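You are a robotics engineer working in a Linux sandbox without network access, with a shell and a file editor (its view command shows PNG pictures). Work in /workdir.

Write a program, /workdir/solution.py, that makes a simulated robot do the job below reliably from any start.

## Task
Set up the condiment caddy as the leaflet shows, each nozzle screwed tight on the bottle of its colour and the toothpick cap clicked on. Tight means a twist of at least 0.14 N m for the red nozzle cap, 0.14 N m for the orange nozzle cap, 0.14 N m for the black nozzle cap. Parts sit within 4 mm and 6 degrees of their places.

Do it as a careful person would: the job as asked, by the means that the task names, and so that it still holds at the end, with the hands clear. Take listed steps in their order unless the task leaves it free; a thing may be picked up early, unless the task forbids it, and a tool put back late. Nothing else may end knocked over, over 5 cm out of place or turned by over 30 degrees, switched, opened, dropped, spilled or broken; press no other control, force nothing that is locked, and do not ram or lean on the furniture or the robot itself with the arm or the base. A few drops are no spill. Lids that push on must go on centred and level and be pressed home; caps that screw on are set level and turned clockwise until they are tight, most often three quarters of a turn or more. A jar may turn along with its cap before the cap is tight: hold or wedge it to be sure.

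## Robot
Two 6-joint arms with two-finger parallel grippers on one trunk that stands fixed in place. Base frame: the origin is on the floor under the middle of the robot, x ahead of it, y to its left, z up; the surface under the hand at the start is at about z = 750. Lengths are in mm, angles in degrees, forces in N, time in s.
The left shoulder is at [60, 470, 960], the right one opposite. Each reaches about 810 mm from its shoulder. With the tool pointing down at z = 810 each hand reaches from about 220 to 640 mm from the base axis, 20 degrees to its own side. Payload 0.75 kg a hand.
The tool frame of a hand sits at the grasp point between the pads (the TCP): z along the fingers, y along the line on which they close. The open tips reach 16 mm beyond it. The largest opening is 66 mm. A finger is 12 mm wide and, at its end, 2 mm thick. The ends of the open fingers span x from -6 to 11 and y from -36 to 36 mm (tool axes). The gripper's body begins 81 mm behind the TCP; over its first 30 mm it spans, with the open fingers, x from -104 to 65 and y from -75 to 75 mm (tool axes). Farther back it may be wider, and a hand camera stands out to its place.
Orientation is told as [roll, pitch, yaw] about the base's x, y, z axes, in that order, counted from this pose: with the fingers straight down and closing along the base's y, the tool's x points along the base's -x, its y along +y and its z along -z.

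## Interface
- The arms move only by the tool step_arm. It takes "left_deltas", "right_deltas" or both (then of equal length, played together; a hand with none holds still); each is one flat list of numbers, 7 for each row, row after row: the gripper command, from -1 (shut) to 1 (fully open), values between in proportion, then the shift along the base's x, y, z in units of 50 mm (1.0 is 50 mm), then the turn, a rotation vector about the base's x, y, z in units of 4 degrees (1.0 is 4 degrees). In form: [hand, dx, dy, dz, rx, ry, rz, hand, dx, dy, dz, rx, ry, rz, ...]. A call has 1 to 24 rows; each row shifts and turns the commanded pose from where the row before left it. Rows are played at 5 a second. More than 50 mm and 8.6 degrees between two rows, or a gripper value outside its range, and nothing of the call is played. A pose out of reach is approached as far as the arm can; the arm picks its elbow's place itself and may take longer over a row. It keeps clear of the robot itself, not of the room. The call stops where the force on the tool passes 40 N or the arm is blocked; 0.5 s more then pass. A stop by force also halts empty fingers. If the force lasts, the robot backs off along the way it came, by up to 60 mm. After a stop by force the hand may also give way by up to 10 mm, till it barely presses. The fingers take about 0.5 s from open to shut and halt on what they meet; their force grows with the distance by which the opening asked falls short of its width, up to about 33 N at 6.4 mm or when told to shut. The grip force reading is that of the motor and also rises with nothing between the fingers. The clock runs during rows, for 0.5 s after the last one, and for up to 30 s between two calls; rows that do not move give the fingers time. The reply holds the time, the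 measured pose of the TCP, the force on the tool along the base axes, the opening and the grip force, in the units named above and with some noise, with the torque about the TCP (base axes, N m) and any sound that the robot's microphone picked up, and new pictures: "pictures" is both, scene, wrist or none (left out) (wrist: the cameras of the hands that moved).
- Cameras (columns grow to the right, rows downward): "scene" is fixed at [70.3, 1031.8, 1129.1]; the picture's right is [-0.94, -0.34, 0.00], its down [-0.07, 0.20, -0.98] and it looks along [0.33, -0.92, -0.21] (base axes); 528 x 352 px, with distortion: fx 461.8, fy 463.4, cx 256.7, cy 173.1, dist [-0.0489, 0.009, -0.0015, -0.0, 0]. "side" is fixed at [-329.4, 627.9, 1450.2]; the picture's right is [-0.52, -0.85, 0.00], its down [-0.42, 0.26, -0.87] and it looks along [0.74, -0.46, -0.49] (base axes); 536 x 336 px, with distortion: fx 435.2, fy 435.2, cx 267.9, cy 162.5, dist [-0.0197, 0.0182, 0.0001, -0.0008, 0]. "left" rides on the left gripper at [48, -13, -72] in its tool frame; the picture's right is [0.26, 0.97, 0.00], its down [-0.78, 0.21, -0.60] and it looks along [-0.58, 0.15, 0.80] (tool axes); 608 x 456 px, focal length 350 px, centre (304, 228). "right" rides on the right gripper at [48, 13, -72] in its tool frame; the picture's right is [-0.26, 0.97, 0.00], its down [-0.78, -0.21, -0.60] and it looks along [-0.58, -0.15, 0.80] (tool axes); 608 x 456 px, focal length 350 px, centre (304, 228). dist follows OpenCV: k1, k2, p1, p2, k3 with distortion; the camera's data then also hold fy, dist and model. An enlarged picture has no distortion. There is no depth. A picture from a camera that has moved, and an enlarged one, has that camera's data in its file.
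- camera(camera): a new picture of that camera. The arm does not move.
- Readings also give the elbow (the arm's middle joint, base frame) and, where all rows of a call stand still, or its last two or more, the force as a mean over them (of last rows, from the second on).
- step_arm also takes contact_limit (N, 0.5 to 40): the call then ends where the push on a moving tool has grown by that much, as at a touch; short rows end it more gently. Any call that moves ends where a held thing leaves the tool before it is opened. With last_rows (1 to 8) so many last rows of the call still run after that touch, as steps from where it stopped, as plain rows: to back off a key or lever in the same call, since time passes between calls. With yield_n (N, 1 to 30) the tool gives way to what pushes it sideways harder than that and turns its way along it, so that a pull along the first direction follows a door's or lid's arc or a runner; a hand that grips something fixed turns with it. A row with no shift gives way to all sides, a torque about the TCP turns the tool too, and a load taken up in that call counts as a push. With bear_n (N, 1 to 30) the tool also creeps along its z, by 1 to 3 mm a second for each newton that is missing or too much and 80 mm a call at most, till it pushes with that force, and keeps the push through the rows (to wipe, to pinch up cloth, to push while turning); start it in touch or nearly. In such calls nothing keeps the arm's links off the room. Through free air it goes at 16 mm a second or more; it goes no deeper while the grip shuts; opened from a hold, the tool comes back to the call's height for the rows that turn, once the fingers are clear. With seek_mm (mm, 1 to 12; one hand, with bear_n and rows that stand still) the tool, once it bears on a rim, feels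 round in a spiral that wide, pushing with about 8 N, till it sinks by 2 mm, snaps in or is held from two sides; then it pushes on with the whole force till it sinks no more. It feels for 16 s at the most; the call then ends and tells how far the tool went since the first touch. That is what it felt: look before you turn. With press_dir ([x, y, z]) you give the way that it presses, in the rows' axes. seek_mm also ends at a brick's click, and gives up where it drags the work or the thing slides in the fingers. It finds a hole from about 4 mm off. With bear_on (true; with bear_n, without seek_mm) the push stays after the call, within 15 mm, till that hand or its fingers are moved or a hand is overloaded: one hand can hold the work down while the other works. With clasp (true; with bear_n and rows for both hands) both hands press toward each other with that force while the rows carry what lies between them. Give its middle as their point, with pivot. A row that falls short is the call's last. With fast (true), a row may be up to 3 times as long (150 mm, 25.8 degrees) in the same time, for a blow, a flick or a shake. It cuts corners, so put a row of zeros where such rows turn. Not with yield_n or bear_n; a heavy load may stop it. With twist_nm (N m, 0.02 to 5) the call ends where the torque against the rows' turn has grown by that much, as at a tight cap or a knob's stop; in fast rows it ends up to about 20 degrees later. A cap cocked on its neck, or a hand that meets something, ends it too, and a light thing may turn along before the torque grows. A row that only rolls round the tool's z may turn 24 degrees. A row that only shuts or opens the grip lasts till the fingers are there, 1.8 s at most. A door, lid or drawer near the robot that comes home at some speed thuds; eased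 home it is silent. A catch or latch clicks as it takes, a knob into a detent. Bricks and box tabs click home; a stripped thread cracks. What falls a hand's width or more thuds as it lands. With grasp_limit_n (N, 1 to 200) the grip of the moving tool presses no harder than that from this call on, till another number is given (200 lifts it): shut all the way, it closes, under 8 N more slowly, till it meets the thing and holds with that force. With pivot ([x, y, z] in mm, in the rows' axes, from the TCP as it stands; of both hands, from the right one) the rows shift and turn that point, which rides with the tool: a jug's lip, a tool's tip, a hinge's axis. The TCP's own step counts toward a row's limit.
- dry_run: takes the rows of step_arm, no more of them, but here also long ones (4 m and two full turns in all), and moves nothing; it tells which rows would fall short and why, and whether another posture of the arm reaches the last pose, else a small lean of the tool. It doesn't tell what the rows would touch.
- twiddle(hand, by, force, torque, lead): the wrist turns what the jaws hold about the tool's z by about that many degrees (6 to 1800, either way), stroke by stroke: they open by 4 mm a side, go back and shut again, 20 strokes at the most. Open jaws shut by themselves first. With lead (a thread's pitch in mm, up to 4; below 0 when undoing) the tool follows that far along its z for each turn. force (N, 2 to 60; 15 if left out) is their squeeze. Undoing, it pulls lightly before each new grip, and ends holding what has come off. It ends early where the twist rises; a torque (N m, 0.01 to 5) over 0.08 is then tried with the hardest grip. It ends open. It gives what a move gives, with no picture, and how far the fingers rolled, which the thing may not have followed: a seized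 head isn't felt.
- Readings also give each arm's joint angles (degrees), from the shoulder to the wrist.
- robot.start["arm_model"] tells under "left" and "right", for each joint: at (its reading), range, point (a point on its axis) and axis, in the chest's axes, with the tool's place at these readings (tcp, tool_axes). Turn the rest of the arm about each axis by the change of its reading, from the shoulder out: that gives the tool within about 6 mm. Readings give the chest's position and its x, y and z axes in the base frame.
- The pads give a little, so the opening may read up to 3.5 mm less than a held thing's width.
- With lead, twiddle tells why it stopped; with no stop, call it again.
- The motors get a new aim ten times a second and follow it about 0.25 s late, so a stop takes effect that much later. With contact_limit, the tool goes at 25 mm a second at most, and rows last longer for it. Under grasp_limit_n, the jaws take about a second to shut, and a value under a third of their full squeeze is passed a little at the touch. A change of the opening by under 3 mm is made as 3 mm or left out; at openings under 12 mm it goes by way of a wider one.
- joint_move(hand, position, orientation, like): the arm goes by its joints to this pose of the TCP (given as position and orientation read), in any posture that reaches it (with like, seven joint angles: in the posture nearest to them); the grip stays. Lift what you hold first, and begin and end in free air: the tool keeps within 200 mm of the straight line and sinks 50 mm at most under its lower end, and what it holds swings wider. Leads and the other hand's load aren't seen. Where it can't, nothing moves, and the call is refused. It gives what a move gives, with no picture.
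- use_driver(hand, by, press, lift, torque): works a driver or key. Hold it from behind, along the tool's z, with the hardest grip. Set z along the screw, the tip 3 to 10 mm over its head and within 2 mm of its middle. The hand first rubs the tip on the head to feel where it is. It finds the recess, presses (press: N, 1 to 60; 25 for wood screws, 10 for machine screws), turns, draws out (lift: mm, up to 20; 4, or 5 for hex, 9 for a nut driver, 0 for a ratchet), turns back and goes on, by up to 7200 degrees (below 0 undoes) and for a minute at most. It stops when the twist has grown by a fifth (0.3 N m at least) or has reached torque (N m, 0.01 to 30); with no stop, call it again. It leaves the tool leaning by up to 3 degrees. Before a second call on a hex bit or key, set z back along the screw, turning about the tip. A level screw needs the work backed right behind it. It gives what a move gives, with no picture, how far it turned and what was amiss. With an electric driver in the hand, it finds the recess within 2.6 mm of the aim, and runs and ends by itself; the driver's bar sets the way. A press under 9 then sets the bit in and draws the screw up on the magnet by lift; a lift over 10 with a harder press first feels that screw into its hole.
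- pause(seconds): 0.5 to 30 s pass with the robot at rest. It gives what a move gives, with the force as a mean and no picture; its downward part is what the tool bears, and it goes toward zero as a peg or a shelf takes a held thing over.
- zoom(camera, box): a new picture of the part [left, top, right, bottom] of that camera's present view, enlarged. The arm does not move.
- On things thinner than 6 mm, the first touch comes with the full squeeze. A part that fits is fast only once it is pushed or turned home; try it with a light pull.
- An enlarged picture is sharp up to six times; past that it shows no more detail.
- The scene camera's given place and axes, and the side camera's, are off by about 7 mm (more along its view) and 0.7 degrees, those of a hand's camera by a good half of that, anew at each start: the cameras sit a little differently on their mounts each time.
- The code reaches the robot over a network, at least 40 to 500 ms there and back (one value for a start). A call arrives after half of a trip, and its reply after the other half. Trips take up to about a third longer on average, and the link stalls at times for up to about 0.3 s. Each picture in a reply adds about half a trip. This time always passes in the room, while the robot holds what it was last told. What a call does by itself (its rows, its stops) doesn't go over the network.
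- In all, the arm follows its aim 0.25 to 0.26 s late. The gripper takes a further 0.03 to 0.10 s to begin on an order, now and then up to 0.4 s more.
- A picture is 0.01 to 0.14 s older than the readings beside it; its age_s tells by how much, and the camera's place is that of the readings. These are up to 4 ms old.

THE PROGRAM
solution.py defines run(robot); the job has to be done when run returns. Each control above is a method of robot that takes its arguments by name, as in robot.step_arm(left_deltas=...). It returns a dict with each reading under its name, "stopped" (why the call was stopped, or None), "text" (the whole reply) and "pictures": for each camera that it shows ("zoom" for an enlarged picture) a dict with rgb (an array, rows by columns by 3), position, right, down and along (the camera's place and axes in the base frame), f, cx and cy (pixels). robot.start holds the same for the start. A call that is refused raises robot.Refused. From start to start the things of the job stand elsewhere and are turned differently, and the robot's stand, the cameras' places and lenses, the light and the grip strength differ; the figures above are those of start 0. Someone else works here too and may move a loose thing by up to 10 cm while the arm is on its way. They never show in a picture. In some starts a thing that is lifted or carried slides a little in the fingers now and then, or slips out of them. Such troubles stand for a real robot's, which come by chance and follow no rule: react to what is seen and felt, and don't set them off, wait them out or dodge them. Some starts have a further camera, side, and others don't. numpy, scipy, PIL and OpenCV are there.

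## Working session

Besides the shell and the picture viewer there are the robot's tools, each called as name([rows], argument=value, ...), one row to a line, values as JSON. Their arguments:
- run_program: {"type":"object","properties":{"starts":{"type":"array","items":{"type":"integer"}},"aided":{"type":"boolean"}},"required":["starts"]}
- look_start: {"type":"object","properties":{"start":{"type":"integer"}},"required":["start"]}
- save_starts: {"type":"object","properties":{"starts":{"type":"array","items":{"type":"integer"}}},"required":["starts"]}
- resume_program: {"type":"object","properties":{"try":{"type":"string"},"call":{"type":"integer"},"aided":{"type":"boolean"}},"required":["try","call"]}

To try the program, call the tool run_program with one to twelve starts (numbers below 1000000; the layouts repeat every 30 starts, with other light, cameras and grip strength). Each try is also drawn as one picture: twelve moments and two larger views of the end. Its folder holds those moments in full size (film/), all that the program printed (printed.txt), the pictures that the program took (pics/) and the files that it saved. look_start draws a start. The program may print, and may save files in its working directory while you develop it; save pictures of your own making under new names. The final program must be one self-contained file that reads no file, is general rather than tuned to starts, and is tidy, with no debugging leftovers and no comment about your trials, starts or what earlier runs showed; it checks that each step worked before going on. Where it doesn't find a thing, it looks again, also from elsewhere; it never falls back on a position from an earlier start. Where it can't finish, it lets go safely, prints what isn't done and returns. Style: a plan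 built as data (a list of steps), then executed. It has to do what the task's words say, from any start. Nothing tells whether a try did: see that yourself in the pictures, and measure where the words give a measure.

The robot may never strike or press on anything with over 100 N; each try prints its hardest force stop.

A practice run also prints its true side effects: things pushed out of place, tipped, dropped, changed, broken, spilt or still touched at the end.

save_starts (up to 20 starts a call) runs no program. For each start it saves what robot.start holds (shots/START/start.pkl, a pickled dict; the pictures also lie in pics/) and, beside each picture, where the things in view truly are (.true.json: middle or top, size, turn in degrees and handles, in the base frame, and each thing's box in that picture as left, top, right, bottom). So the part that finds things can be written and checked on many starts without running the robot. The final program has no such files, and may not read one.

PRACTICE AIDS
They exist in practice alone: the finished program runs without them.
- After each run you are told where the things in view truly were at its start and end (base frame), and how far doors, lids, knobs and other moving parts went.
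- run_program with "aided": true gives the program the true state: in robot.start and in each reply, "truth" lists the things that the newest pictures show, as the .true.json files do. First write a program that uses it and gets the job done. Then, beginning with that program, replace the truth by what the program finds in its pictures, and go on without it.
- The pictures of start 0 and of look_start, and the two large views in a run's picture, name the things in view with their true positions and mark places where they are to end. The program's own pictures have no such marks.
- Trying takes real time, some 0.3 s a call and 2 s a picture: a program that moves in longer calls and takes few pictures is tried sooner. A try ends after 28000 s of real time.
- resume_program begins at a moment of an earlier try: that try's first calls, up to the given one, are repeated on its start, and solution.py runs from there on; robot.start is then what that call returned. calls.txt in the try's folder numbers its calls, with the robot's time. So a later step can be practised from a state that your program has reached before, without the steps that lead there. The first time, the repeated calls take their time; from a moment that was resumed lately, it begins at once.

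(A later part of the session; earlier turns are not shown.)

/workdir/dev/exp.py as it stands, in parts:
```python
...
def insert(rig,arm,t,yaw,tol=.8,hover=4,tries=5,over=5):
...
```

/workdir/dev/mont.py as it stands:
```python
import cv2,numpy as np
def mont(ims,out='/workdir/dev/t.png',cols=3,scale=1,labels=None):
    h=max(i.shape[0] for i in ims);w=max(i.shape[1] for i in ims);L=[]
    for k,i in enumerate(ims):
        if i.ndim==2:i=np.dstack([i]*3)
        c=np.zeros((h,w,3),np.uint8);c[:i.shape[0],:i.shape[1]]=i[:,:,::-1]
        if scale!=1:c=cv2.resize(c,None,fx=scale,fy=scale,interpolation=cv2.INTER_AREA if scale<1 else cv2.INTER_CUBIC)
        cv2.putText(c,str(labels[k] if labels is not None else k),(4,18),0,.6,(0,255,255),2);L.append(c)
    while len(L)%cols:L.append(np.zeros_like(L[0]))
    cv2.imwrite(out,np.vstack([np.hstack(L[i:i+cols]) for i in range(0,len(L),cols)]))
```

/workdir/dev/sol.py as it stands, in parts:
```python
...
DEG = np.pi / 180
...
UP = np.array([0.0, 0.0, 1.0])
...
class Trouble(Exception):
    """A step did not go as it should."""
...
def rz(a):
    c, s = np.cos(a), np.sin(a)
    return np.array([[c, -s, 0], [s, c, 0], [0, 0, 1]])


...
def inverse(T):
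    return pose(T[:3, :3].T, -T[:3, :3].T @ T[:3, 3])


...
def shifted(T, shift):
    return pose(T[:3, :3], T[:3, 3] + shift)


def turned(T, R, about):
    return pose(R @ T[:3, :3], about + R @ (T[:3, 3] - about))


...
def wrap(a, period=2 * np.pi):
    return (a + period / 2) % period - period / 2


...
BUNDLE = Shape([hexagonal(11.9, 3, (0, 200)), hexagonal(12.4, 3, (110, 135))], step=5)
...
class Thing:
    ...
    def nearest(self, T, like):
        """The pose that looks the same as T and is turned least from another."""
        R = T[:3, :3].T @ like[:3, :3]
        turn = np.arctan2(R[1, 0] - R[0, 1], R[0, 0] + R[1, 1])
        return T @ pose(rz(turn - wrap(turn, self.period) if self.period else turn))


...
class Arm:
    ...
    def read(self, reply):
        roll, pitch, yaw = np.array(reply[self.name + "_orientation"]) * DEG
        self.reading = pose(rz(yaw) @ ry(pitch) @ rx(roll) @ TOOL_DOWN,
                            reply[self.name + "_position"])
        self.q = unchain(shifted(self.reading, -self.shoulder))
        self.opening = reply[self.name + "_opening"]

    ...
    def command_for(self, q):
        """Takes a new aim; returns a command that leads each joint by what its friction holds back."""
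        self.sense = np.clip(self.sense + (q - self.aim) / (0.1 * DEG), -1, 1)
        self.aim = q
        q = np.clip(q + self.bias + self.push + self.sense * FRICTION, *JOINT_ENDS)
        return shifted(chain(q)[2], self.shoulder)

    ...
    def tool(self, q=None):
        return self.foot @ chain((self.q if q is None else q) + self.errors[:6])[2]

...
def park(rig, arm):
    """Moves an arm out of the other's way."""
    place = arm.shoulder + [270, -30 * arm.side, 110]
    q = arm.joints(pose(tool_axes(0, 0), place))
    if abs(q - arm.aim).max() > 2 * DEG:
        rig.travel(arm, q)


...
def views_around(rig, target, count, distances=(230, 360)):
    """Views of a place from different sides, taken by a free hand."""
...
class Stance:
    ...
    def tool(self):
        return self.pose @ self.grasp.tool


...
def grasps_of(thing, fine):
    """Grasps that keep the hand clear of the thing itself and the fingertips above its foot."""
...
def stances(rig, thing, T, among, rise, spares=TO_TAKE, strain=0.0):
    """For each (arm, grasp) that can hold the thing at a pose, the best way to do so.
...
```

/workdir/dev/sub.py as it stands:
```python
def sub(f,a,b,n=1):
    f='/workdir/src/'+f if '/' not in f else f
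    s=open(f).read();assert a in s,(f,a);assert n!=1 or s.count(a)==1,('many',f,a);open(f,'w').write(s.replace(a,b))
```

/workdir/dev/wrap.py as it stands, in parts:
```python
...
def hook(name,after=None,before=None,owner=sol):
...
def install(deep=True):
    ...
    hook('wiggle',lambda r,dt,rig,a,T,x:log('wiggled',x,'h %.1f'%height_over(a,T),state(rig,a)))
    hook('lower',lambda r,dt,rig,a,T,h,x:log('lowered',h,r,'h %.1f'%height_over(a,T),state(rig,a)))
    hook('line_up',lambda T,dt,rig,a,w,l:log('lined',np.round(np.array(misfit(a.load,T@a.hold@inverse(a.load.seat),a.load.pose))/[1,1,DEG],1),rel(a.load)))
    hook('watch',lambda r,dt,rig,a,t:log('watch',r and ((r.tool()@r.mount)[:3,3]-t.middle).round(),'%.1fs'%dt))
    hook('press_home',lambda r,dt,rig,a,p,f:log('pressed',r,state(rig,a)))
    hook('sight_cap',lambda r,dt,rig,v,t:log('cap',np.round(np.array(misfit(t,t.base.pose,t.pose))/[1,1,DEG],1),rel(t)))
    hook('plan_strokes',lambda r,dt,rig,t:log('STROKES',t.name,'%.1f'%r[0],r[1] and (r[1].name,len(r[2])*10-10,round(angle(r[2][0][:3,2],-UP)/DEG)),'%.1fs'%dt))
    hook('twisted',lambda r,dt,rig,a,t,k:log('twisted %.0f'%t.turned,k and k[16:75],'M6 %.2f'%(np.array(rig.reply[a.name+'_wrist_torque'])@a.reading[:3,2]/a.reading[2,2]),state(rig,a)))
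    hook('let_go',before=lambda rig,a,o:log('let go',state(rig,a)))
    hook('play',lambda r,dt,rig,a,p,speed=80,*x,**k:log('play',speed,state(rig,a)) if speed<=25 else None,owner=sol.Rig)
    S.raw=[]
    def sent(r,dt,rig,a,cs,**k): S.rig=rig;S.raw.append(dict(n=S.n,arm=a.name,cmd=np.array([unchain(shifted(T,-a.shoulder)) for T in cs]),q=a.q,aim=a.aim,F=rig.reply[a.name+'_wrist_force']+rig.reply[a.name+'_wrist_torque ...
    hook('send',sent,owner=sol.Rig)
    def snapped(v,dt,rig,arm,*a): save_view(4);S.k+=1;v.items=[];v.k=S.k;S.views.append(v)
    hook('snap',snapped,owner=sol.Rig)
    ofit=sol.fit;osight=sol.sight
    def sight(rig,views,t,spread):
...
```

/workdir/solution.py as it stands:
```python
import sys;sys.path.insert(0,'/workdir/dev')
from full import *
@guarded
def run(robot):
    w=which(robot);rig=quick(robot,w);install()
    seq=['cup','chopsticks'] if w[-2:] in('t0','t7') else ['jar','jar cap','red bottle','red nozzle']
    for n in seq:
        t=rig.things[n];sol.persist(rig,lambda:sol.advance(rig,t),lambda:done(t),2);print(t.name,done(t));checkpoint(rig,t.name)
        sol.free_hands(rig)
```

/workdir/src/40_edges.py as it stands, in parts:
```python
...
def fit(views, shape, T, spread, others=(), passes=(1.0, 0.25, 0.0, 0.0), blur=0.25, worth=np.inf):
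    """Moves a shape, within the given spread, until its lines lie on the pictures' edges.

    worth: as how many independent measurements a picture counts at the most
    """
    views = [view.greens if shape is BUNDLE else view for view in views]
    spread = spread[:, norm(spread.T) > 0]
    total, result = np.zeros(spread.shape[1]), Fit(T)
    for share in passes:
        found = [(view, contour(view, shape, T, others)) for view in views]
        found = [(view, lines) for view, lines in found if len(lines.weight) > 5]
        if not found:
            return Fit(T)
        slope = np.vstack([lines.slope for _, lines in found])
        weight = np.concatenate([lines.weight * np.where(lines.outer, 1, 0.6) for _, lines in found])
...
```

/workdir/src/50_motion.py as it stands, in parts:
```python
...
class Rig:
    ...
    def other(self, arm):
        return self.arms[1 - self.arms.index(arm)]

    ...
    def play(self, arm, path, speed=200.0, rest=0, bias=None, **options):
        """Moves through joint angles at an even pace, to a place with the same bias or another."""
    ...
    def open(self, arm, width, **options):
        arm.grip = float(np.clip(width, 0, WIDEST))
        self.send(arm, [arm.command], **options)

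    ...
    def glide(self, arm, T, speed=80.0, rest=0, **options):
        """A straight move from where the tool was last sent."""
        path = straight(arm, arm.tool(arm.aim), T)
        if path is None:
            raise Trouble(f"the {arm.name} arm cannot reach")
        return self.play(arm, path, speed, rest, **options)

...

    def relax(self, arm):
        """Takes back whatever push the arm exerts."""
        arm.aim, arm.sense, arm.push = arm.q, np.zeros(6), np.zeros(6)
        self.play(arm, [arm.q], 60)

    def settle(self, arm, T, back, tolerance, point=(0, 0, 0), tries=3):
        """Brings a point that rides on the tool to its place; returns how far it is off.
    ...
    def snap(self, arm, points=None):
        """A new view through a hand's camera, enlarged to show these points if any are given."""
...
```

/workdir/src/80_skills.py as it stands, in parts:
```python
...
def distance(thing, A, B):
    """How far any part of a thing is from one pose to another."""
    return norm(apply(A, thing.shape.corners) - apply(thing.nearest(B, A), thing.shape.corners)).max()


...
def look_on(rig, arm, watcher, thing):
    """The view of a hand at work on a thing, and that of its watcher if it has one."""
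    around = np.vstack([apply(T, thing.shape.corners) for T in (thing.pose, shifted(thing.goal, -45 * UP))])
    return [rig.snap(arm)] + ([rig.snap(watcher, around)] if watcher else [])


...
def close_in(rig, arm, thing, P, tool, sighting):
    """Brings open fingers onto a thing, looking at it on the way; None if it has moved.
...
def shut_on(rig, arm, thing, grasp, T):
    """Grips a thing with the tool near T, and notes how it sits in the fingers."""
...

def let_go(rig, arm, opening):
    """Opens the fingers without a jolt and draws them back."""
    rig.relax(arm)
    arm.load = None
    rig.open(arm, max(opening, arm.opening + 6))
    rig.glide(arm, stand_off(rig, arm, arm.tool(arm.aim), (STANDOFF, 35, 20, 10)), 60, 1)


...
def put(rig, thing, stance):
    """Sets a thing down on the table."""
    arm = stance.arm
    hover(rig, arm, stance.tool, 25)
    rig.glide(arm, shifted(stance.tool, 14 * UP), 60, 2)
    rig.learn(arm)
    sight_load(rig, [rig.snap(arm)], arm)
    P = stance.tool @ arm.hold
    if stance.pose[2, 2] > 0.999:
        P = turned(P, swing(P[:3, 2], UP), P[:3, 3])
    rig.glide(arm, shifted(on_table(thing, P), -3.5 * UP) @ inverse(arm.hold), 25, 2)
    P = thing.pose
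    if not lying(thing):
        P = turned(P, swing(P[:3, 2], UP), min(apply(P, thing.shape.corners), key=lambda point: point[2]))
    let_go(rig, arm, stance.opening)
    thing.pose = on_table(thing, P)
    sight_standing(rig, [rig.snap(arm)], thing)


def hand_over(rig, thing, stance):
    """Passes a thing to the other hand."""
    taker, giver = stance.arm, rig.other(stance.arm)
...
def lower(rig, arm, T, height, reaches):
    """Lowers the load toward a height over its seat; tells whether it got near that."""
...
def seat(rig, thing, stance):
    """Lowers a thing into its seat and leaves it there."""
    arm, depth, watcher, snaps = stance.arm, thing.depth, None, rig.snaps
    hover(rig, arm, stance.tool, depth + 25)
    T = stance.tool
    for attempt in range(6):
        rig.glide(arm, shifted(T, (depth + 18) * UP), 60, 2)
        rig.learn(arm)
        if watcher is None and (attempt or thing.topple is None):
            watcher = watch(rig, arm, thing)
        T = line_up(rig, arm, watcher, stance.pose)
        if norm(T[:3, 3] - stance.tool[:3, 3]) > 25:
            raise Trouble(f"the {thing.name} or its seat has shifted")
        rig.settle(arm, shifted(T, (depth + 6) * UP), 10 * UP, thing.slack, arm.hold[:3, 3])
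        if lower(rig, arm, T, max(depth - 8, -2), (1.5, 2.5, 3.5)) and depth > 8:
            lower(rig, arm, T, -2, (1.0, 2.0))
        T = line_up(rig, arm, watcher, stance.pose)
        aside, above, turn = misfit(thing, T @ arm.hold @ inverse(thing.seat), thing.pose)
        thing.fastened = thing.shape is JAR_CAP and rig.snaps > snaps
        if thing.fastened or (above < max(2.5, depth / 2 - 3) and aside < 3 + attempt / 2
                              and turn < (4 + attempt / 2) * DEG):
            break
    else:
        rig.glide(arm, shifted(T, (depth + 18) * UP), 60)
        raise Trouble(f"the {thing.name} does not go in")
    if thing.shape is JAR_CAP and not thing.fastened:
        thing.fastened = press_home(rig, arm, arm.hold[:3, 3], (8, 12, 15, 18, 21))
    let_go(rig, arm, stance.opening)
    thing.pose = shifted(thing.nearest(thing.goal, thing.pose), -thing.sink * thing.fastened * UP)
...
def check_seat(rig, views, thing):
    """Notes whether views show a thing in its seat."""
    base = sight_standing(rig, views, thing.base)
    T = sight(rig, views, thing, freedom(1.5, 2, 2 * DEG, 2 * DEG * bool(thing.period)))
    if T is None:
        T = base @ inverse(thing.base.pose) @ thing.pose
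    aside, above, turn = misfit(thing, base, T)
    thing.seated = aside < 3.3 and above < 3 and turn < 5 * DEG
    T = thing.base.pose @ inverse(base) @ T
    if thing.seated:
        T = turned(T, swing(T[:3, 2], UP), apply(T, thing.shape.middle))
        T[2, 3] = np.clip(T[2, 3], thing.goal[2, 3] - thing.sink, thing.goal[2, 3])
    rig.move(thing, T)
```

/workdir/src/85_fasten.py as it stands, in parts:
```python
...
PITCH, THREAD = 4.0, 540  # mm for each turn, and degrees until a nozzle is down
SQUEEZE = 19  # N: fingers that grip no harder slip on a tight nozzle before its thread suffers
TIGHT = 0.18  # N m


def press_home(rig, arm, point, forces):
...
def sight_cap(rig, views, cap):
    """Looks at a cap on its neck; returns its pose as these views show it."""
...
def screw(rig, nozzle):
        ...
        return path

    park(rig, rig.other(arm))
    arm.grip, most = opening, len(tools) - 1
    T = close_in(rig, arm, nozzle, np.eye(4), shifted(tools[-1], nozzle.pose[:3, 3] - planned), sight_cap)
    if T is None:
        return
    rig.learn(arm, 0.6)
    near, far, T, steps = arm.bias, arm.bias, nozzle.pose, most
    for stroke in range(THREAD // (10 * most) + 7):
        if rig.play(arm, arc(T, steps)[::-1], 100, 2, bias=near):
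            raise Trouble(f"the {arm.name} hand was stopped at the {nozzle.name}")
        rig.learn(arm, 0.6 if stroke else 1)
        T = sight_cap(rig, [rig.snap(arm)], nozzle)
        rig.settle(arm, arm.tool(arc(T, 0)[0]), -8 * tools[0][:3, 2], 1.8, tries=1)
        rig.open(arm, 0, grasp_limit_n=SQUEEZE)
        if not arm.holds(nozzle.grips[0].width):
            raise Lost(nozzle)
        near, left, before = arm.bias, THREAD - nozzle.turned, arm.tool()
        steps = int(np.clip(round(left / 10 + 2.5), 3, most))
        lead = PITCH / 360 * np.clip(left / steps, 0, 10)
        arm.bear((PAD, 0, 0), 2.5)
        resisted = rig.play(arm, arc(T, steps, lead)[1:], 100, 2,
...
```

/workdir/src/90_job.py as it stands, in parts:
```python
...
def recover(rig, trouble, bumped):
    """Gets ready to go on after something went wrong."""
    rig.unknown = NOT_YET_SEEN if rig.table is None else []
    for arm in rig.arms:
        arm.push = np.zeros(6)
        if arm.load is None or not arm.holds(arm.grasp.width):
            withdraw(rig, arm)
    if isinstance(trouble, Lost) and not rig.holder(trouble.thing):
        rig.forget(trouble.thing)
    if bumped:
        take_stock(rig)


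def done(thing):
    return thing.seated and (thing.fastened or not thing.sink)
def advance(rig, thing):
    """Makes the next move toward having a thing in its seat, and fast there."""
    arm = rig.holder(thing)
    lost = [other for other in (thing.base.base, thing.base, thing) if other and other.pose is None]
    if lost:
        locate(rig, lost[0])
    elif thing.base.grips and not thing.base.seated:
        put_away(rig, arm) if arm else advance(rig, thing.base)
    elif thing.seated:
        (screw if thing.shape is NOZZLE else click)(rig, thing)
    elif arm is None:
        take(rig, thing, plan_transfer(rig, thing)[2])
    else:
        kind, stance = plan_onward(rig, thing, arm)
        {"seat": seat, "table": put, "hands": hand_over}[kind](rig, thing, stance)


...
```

```bash
cd /workdir; for s in 0 7; do awk '/PLAN chopsticks/{f=1} f' runs/024_start$s/log.txt | cut -c1-160 | head -44; done; cat dev/plan_all.txt
```

```text
  28    45  PLAN chopsticks 2.1 R tilt 70 z125 x0 op 50 at [ 327. -173.  763.] seat R tilt 70 z125 x0 op 44 at [ 541. -142.  761.] 2s
  31    51  v007 chopsticks 0.37/59 d [ 0.8 -1.2 -0.2] [-0.  -0.  -0.1] err [ 0.8 -1.2 -0.2]
  34    54  v008 chopsticks 0.34/71 d [-0.3  0.5  0.1] [-0. -0. -0.] err [ 0.5 -0.7  0.1]
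  35    56  settled [0.3 1.6 0.2]
  36    58  shut chopsticks miss [ 0.6  1.6 -0.1] F [2.9, 6.9, 6.1] M [-0.21, 0.14, -0.09] op 30.0
  38    60  v009 chopsticks 0.62/65 d [0.7 0.2 1.3] [-0.5 -0.2 -0.9] err [ 0.3 -0.7 -0.7]
  38    60  ONWARD chopsticks seat R tilt 71 z125 x0 op 44 at [ 541. -142.  761.] 1.9 0s
  42    72  watch [-61. 340. 175.] 0.2s
  44    72   v010,011 chopsticks 0.46/155 d [ 0.9 -0.7 -0.5] [ 0.8 -0.7 -0. ] err [ 0.4 -1.1  0.8]
  44    72   v010,011 cup 0.76/50 d [-0.4  0.  -0.1] [-0. -0.  0.] err [-0.4 -0.7 -0.1]
  44    72  lined [  5.7 101.8   0.8] true off seat [  0.3   7.7 101. ] tilt 1.0 yaw 120.0
  47    77  settled [ 1.  -0.7  3.1]
  48    78  lowered 79 True h 82.5 miss [ 1.  -3.5  3.5] F [1.0, 0.7, 1.8] M [0.07, 0.13, -0.03] op 30.0
  49    82  lowered -2 True h 2.0 miss [ 1.6 -3.   4. ] F [0.0, 1.6, 2.0] M [-0.02, 0.09, -0.26] op 30.0
  51    82   v012,013 chopsticks 0.44/116 d [-0.5  0.6  0.1] [-0.1 -0.5  0.1] err [-0.2 -0.6  1. ]
  51    82   v012,013 cup 0.67/57 d [ 0.1 -0.1  0.1] [-0.1 -0.1  0. ] err [-0.3 -0.8  0.1]
  51    82  lined [2.2 1.8 0.3] true off seat [-0.1 -2.2  1. ] tilt 0.0 yaw 120.0
  51    82  let go miss [ 1.6 -3.   4. ] F [0.0, 1.6, 2.0] M [-0.02, 0.09, -0.26] op 30.0
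  56    86   v014,015 cup 0.75/69 d [ 0.2 -0.  -0. ] [ 0. -0. -0.] err [-0.1 -0.8 -0. ]
  56    86   v014,015 chopsticks 0.42/142 d [ 1.2 -3.6  1.2] [ 1.3  0.5 -0. ] err [-0.1 -0.4  0.2]
  56    86  CHECK chopsticks False [3.7 1.3 1.4] true off seat [-1.1 -4.   1. ] tilt 0.0 yaw 119.0
  66   103   v016,017,018 cup 0.64/115 d [ 0.   0.1 -0.5] [ 0.1 -0.   0. ] err [-0.1 -0.7 -0.5]
  66   103   v016,017,018 chopsticks 0.34/185 d [ 0.3  0.7 -1.8] [-0.8 -0.4  0. ] err [ 0.1  0.3 -1.6]
  66   103  CHECK chopsticks True [3.2 0.  0. ] true off seat [-1.1 -4.   1. ] tilt 0.0 yaw 119.0
  66   103  CHECKPOINT chopsticks
  27    68  PLAN chopsticks 2.4 R tilt 80 z125 x0 op 50 at [ 395. -236.  763.] seat R tilt 80 z125 x0 op 44 at [ 628. -122.  761.] 1s
  30    72  v007 chopsticks 0.39/67 d [-0.3 -0.2 -0.9] [-0.1  0.  -0.4] err [-0.3 -0.2 -0.9]
  33    76  v008 chopsticks 0.41/74 d [ 0.9  1.6 -0.7] [-0.1  0.  -0. ] err [ 0.7  1.4 -0.7]
  34    78  settled [0.2 0.2 1.3]
  35    79  shut chopsticks miss [ 0.3 -0.3  0.2] F [-4.3, -3.4, 5.2] M [0.24, -0.04, -0.06] op 30.2
  37    81  v009 chopsticks 0.29/68 0.29/68 d [0.1 0.4 0.9] [-0.5 -0.1 -0.3] err [ 0.6  1.5 -0.8]
  37    81  ONWARD chopsticks seat R tilt 80 z125 x0 op 44 at [ 628. -122.  761.] 2.3 0s
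  38    83    !! stopped in row 3 (right hand): the held thing left the tool; the commanded pose is now the measured one []
  38    83   send raised the chopsticks is not where it should be
  38    83  play raised the chopsticks is not where it should be
  38    83  RECOVER the chopsticks is not where it should be False
  42    88  LOCATE chopsticks
  51   101   recognise chopsticks True [ 423. -139.  764.] true [426.0, -142.0, 763.0]
  51   101  PLAN chopsticks 2.4 R tilt 80 z125 x0 op 50 at [ 394. -235.  764.] seat R tilt 80 z125 x0 op 44 at [ 628. -122.  761.] 1s
  54   108  v013 chopsticks 0.34/65 d [-0.4 -3.2 -0.8] [-0.1  0.  -0.7] err [-0.1  0.9 -0. ]
  57   112  v014 chopsticks 0.35/73 d [ 0.4  1.2 -1.5] [-0.1  0.   0.5] err [ 0.3  2.2 -0.8]
  58   113  settled [ 0.5 -1.   0.5]
  59   114  shut chopsticks miss [ 0.6 -1.1  0. ] F [-4.1, -3.3, 4.4] M [0.29, -0.1, -0.03] op 30.2
  61   116  v015 chopsticks 0.29/67 0.30/67 d [0.1 0.4 1. ] [-1.3  0.3 -1. ] err [ 0.4  2.3 -0.4]
  61   116  ONWARD chopsticks seat R tilt 80 z125 x0 op 44 at [ 628. -122.  761.] 2.3 0s
  65   128  watch [-133.  274.  165.] 0.1s
  67   128   v016,017 chopsticks 0.29/144 0.33/144 d [-0.5  0.  -3. ] [ 1.6  0.7 -0.9] err [ 2.1 -1.9 -0.5]
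  67   128   v016,017 cup 0.53/51 d [ 0.3  1.1 -0.2] [-0.  0. -0.] err [ 0.4  0.7 -0.2]
  67   128  lined [ 3.1 97.7  1.3] true off seat [-3.   1.9 95. ] tilt 1.0 yaw -150.0
  72   136  settled [-0.3  1.2  3.3]
  74   141   wiggled 1.5 h 70.2 miss [ -0.7  -0.5 -12.7] F [-4.2, -4.2, -0.2] M [0.02, 0.05, -0.2] op 30.2
  74   141  lowered 79 True h 70.2 miss [ -0.7  -0.5 -12.7] F [-4.2, -4.2, -0.2] M [0.02, 0.05, -0.2] op 30.2
  76   148   wiggled 1.0 h 3.2 miss [-0.6 -0.5 -0.5] F [-9.4, -11.6, 4.4] M [0.04, 0.06, 0.24] op 30.2
  77   152   wiggled 2.0 h 2.9 miss [-0.3  0.2 -0.2] F [-10.0, -10.2, 6.9] M [-0.06, 0.07, 0.22] op 30.2
  77   152  lowered -2 False h 2.9 miss [-0.3  0.2 -0.2] F [-10.0, -10.2, 6.9] M [-0.06, 0.07, 0.22] op 30.2
  79   152   v018,019 chopsticks 0.23/118 0.25/118 d [ 0.2 -0.4 -2.1] [-1.3 -1.4 -1.1] err [ 2.  -1.6 -0.4]
  79   152   v018,019 cup 0.52/52 d [-0.2 -0.1  0.1] [-0.1 -0.   0. ] err [0.2 0.6 0.1]
  79   152  lined [0.5 2.6 0.8] true off seat [-2.8 -0.1  1. ] tilt 0.0 yaw -150.0
  79   152  let go miss [-0.3  0.2 -0.2] F [-10.0, -10.2, 6.9] M [-0.06, 0.07, 0.22] op 30.2
  84   158   v020,021 cup 0.54/70 d [ 0.   0.2 -0.1] [-0.  0. -0.] err [ 0.2  0.8 -0.1]
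  84   158   v020,021 chopsticks 0.31/145 d [-0.8  1.1  0.6] [-0.6 -0.6 -0. ] err [ 2.5 -1.3 -0.4]
  84   158  CHECK chopsticks True [1.2 0.  0. ] true off seat [-4.2 -0.1  1. ] tilt 0.0 yaw -150.0
  84   158  CHECKPOINT chopsticks
0 22s rN:L80=3 @R10/120/1 |oN:L70=4 @R0/120/1 |kN:FAIL(to ca) |handle:L60>6 |card:L40>5 
1 39s rN:L80=6 @L10/120/1 |oN:R70=3 @R10/120/1 |kN:L70=3 @R0/120/1 |handle:L20>5 |chop:R90=5 
2 94s rN:L135_13 L70=3 @R0/120/1 |oN:L60=3 @R0/120/1 |kN:L70_5 R20=0 @R0/120/1 |handle:L30>5 |chop:R90=5 
3 22s kB:L0_3 R30=1 |kN:L70=3 @R40/100/2 |oN:L90_7 R20=0 @R25/100/2 |rN:L80_4 R10=0 @R15/120/2 |jar cap:R50=5 |handle:L15>16 |card:L15>10 
4 23s pot:R50=4 |lid:R0_3 L30=1 |oN:L70=3 @L25/100/2 |rN:L70=3 @L15/100/2 |kN:L80=3 @R15/120/1 |handle:L20>5 |card:L20>5 
5 81s oN:L125_13 L80=3 @R0/120/1 |rN:L80=3 @L0/120/1 |kN:L80=4 @R0/120/1 |handle:L40>6 |chop:L50=7 
6 39s rB:L10_2 R0=0 |kB:R40_3 R0=0 |rN:L115_13 L80_4 R0=0 @R0/120/1 |oN:L90_7 R10=0 @R0/120/1 |kN:L80_4 R0=0 @R0/120/1 |handle:L60>6 |card:L40>5 
7 38s oB:L0_3 R20=0 |kB:L30_4 R10=0 |rN:L115_13 L80=3 @R35/80/2 |oN:L90_9 R20=0 @R30/120/2 |kN:L70_4 R10=0 @R10/120/1 |handle:L0>19 |card:L5>14 |chop:R90=7 
8 32s rN:L80=3 @L10/120/1 |kN:L90_8 R0=0 @R0/120/1 |oN:L60=5 @R0/120/1 |handle:L20>5 
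9 40s jar:R10_3 L30=1 |oB:L0_3 R40=1 |rB:L0_3 R20=0 |kN:L115_13 L80=3 @R45/60/4 |oN:L10_3 R30=1 @R35/80/2 |rN:L70_7 R20=0 @R30/120/2 |jar cap:R10_4 L30=1 |handle:L15>9 |card:L20>5 
10 24s kB:R55=9 |rN:L70=3 @R30/100/2 |oN:R80=3 @R20/120/2 |kN:R70=3 @R0/120/1 |handle:L35>11 |card:L40>5 |chop:R110>7 
11 27s oB:L10_3 R30=1 |rB:L40_4 R20=1 |jar:R10_2 L20=0 |oN:L70=4 @R40/100/2 |rN:L80_5 R20=0 @R30/120/2 |kN:L70=3 @L40/80/3 |jar cap:R0_3 L20=1 
12 22s kB:L30_4 R30=1 |oB:L0_5 R30=2 |rN:L70=3 @R0/120/1 |kN:L60=4 @R30/120/2 |oN:L70=4 @R5/120/1 |jar cap:R50=5 |handle:L50>6 
13 23s tis:R0_4 R40=1 |jar:R50=4 |kB:L0_3 R40=1 |oB:L10_3 R20=0 |rB:L10_2 R10=0 |kN:L90_8 R40=1 @R40/60/3 |oN:R70=3 @R30/100/2 |rN:L80_5 R10=0 @R10/120/1 |jar cap:R10_5 L50=3 |handle:L40>6 |card:L30>5 
14 22s oB:L0_4 R40=2 |kB:L50=8 |jar:R0_3 L40=1 |kN:R70=4 @R45/60/4 |oN:L70_6 R30=1 @R40/80/3 |rN:L70_5 R20=0 @R35/100/2 |handle:L55=13 |card:L40>6 
15 51s tis:R30_4 L20=1 |kN:L120_13 L80=3 @R35/100/2 |oN:L70=3 @R15/120/2 |rN:L80=3 @R0/120/1 |jar cap:R50=6 |chop:L60=4 
```

```bash
cd /workdir && cat > dev/v.py <<'E'
import sys,cv2,numpy as np
sys.path.insert(0,'/workdir/dev')
from mont import mont
run=sys.argv[1];ks=sys.argv[2:]
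ims=[cv2.resize(cv2.imread(f'/workdir/runs/{run}/v{int(k):03d}.jpg'),(608,456))[:,:,::-1] for k in ks]
mont(ims,cols=2 if len(ks)<=4 else 3,scale=1 if len(ks)<=4 else .8,labels=ks)
E
python3 dev/v.py 024_start7 15 17 18 19
```

```text
(no output)
```

View /workdir/dev/t.png

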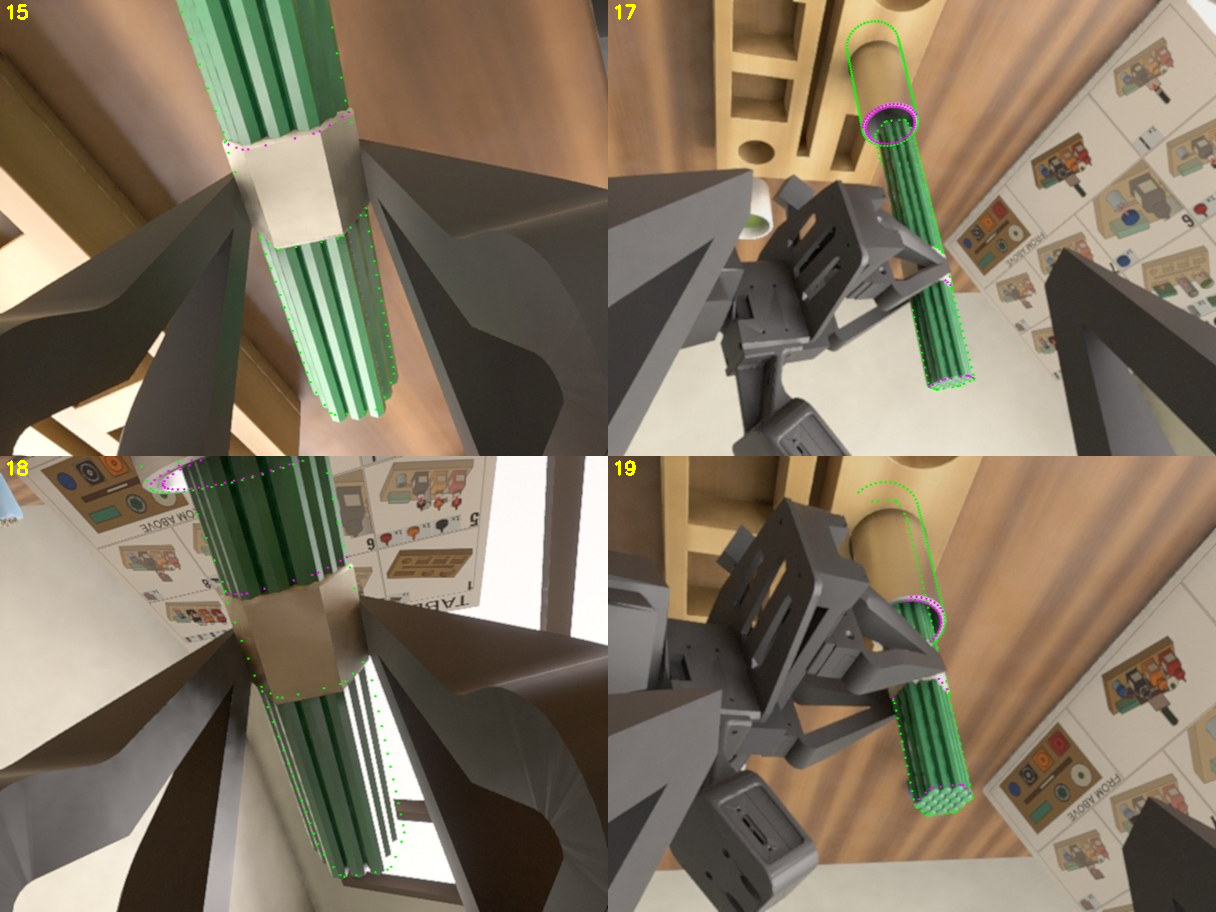

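```bash
cd /workdir && cat > /tmp/e.py <<'E'
import sys;sys.path.insert(0,'/workdir/dev')
from sub import sub
sub('40_edges.py','''    views = [view.greens if shape is BUNDLE else view for view in views]
''','''    views = [*views, *(view.greens for view in views if shape is BUNDLE)]
''')
sub('85_fasten.py','''    near, far, T, steps = arm.bias, arm.bias, nozzle.pose, most
''','''    near, far, T, steps, firm = arm.bias, arm.bias, nozzle.pose, most, 0
''')
sub('85_fasten.py','''1.8, tries=1)''','''1.6, tries=2)''')
sub('85_fasten.py','''        arm.push = np.zeros(6)
        rig.open(arm, opening)
        T, nozzle.pose = (shifted(P, -lead * steps * UP) for P in (T, nozzle.pose))
        if nozzle.turned > THREAD + (-15 if resisted else 75):
            break
    let_go(rig, arm, opening)
    sight_cap(rig, [rig.snap(arm)], nozzle)
''','''        arm.push = np.zeros(6)
        T, nozzle.pose = (shifted(P, -lead * steps * UP) for P in (T, nozzle.pose))
        firm += nozzle.turned > THREAD + (-15 if resisted else 10)
        if (firm > 1 and resisted) or firm > 2:
            rig.glide(arm, turned(arm.tool(arm.aim), rz(PLAY), T[:3, 3]), 35, 1)
            break
        rig.open(arm, opening)
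    let_go(rig, arm, opening)
    sight_cap(rig, [rig.snap(arm)], nozzle)
''')
sub('85_fasten.py','''TIGHT = 0.18  # N m
''','''TIGHT = 0.18  # N m
PLAY = 6 * DEG  # how far a bottle is turned back to stand square in its pocket again
''')
sub('80_skills.py','''def let_go(rig, arm, opening):
    """Opens the fingers without a jolt and draws them back."""
    rig.relax(arm)
    arm.load = None
''','''def let_go(rig, arm, opening, pressing=True):
    """Opens the fingers without a jolt and draws them back."""
    if pressing:
        rig.relax(arm)
    else:
        arm.sense = np.zeros(6)
        arm.command, standing = arm.command_for(arm.aim), arm.command
    arm.load = None
''')
E
python3 - <<'E'
s=open('/tmp/e.py').read()
s=s[:s.index("sub('80_skills.py','''def let_go")]
exec(s)
sub('80_skills.py','''def let_go(rig, arm, opening):
    """Opens the fingers without a jolt and draws them back."""
    rig.relax(arm)
    arm.load = None
''','''def let_go(rig, arm, opening, pressing=True):
    """Opens the fingers without a jolt and draws them back."""
    arm.aim = arm.q if pressing else arm.aim
    arm.sense, arm.push = np.zeros(6), np.zeros(6)
    rig.play(arm, [arm.aim], 60)
    arm.load = None
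''')
sub('50_motion.py','''    def relax(self, arm):
        """Takes back whatever push the arm exerts."""
        arm.aim, arm.sense, arm.push = arm.q, np.zeros(6), np.zeros(6)
        self.play(arm, [arm.q], 60)

''','')
sub('80_skills.py','''        if lower(rig, arm, T, max(depth - 8, -2), (1.5, 2.5, 3.5)) and depth > 8:
            lower(rig, arm, T, -2, (1.0, 2.0))
''','''        if lower(rig, arm, T, max(depth - 8, -2), (1.5, 2.5, 3.5)) and depth > 8:
            lower(rig, arm, T, 2 if loosely else -2, (1.0, 2.0))
''')
sub('80_skills.py','''    arm, depth, watcher, snaps = stance.arm, thing.depth, None, rig.snaps
''','''    arm, depth, watcher, snaps = stance.arm, thing.depth, None, rig.snaps
    loosely = thing.shape is BUNDLE
''')
sub('80_skills.py','''        if thing.fastened or (above < max(2.5, depth / 2 - 3) and aside < 3 + attempt / 2
''','''        if thing.fastened or (above < max(2.5, depth / 2 - 3) and aside < 3 + attempt / 2 + 4 * loosely
''')
sub('80_skills.py','''    let_go(rig, arm, stance.opening)
    thing.pose = shifted(thing.nearest(thing.goal, thing.pose), -thing.sink * thing.fastened * UP)
    check_seat(rig, look_on(rig, arm, watcher, thing), thing)
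    if not thing.seated:
        check_seat(rig, views_around(rig, thing.middle, 3), thing)

''','''    if loosely:
        rig.settle(arm, shifted(T, UP), 6 * UP, 1.2, arm.hold[:3, 3])
    let_go(rig, arm, stance.opening, not loosely)
    thing.pose = shifted(thing.nearest(thing.goal, thing.pose), -thing.sink * thing.fastened * UP)
    if not loosely:
        check_seat(rig, look_on(rig, arm, watcher, thing), thing)
    if not thing.seated:
        check_seat(rig, views_around(rig, thing.middle, 3), thing)


def centre(rig, thing):
    """Moves a thing that stands loosely in its seat to the middle of it."""
    offset = (thing.goal - thing.pose)[:3, 3] * (1 - UP)
    found = stances(rig, thing, thing.pose, itertools.product(rig.arms, grasps_of(thing, False)), 10)
    if not found:
        raise Trouble(f"no way is found to take hold of the {thing.name}")
    stance = min(found.values(), key=lambda stance: stance.cost)
    arm, grasp = stance.arm, stance.grasp
    park(rig, rig.other(arm))
    arm.grip = stance.opening
    T = close_in(rig, arm, thing, stance.pose, grasp.tool, sight_standing)
    if T is not None:
        shut_on(rig, arm, thing, grasp, T)
        T = shifted(T @ inverse(arm.hold @ grasp.tool), offset + 2 * UP)
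        rig.settle(arm, T, 6 * UP, 1.0, arm.hold[:3, 3])
        let_go(rig, arm, stance.opening, False)
        thing.pose = thing.nearest(thing.goal, thing.pose)
        check_seat(rig, views_around(rig, thing.middle, 3), thing)

''')
sub('80_skills.py','''    thing.seated = aside < 3.3 and above < 3 and turn < 5 * DEG
    T = thing.base.pose @ inverse(base) @ T
    if thing.seated:
''','''    thing.seated = aside < (2.6 if thing.shape is BUNDLE else 3.3) and above < 3 and turn < 5 * DEG
    T = thing.base.pose @ inverse(base) @ T
    if above < 3 and turn < 5 * DEG:
''')
sub('90_job.py','''    elif arm is None:
''','''    elif arm is None and thing.shape is BUNDLE and distance(thing, thing.pose, thing.goal) < 8:
        centre(rig, thing)
    elif arm is None:
''')
sub('/workdir/dev/wrap.py',"hook('let_go',before=lambda rig,a,o:","hook('let_go',before=lambda rig,a,*o:")
E
./build.sh; tail -n +17 dev/plan_all.txt
```

```text
16 89s oB:L0_3 R30=1 |rB:L20_3 R30=1 |kN:L80=3 @R35/100/2 |oN:L70=3 @R20/120/2 |rN:L115_13 L110_13 L115_12 L115_12 L115_12 @R0/120/1 |handle:L30=10 
17 23s oB:L10_2 R0=0 |rN:R70=3 @R15/120/2 |oN:L90=5 @R0/120/1 |kN:L70=4 @R0/120/1 |handle:L30>5 |card:L30>5 
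18 44s rN:L80=4 @L0/120/1 |oN:L80=3 @L0/120/1 |kN:L75_8 L10=0 @R0/120/1 |chop:L30=6 
19 40s rN:L70=3 @R10/120/1 |oN:R115_13 R80=3 @R0/120/1 |kN:L80=5 @R0/120/1 |handle:L30>5 
```

```bash
cd /workdir; ls; wc -l src/*.py; cat build.sh; ls dev | head -100
```

```text
build.sh
dev
pics
runs
shots
solution.py
src
start0
    36 src/00_head.py
    79 src/10_geometry.py
   110 src/20_shapes.py
   167 src/25_parts.py
   169 src/30_arm.py
   211 src/40_edges.py
   163 src/45_find.py
   288 src/50_motion.py
   143 src/60_calibrate.py
   128 src/65_search.py
   351 src/70_plan.py
   324 src/80_skills.py
   104 src/85_fasten.py
   136 src/90_job.py
  2409 total
#!/bin/bash
# concatenates src/*.py into dev/sol.py; "build.sh final" also writes solution.py
cd /workdir; cat src/*.py > dev/sol.py
[ "$1" = final ] && cp dev/sol.py solution.py
exit 0
__pycache__
a.txt
b.txt
cadfit.py
cal5.py
cal_006_start27.pkl
cal_006_start5.pkl
cols.pkl
d1.py
dt.py
errm.py
exp.py
full.py
j1.py
j2.py
j3.py
j4.py
j5.py
j6.py
k.pkl
kin.py
lay.py
lay.txt
lay0.png
lay1.png
lay2.py
lay3.py
load.py
log.txt
mont.py
need.py
p0.txt
p1.txt
pd.py
plan_all.txt
plan_test.py
rig2.py
sc0.png
sc1.png
sd0.png
sheet.py
shp.py
sol.py
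sub.py
t.png
t1.py
t2.png
t2.py
t3.py
t4.py
t5.py
t6.py
t7.py
t8.py
tc.py
tc2.py
tc3.py
tw.py
v.py
wrap.py
```

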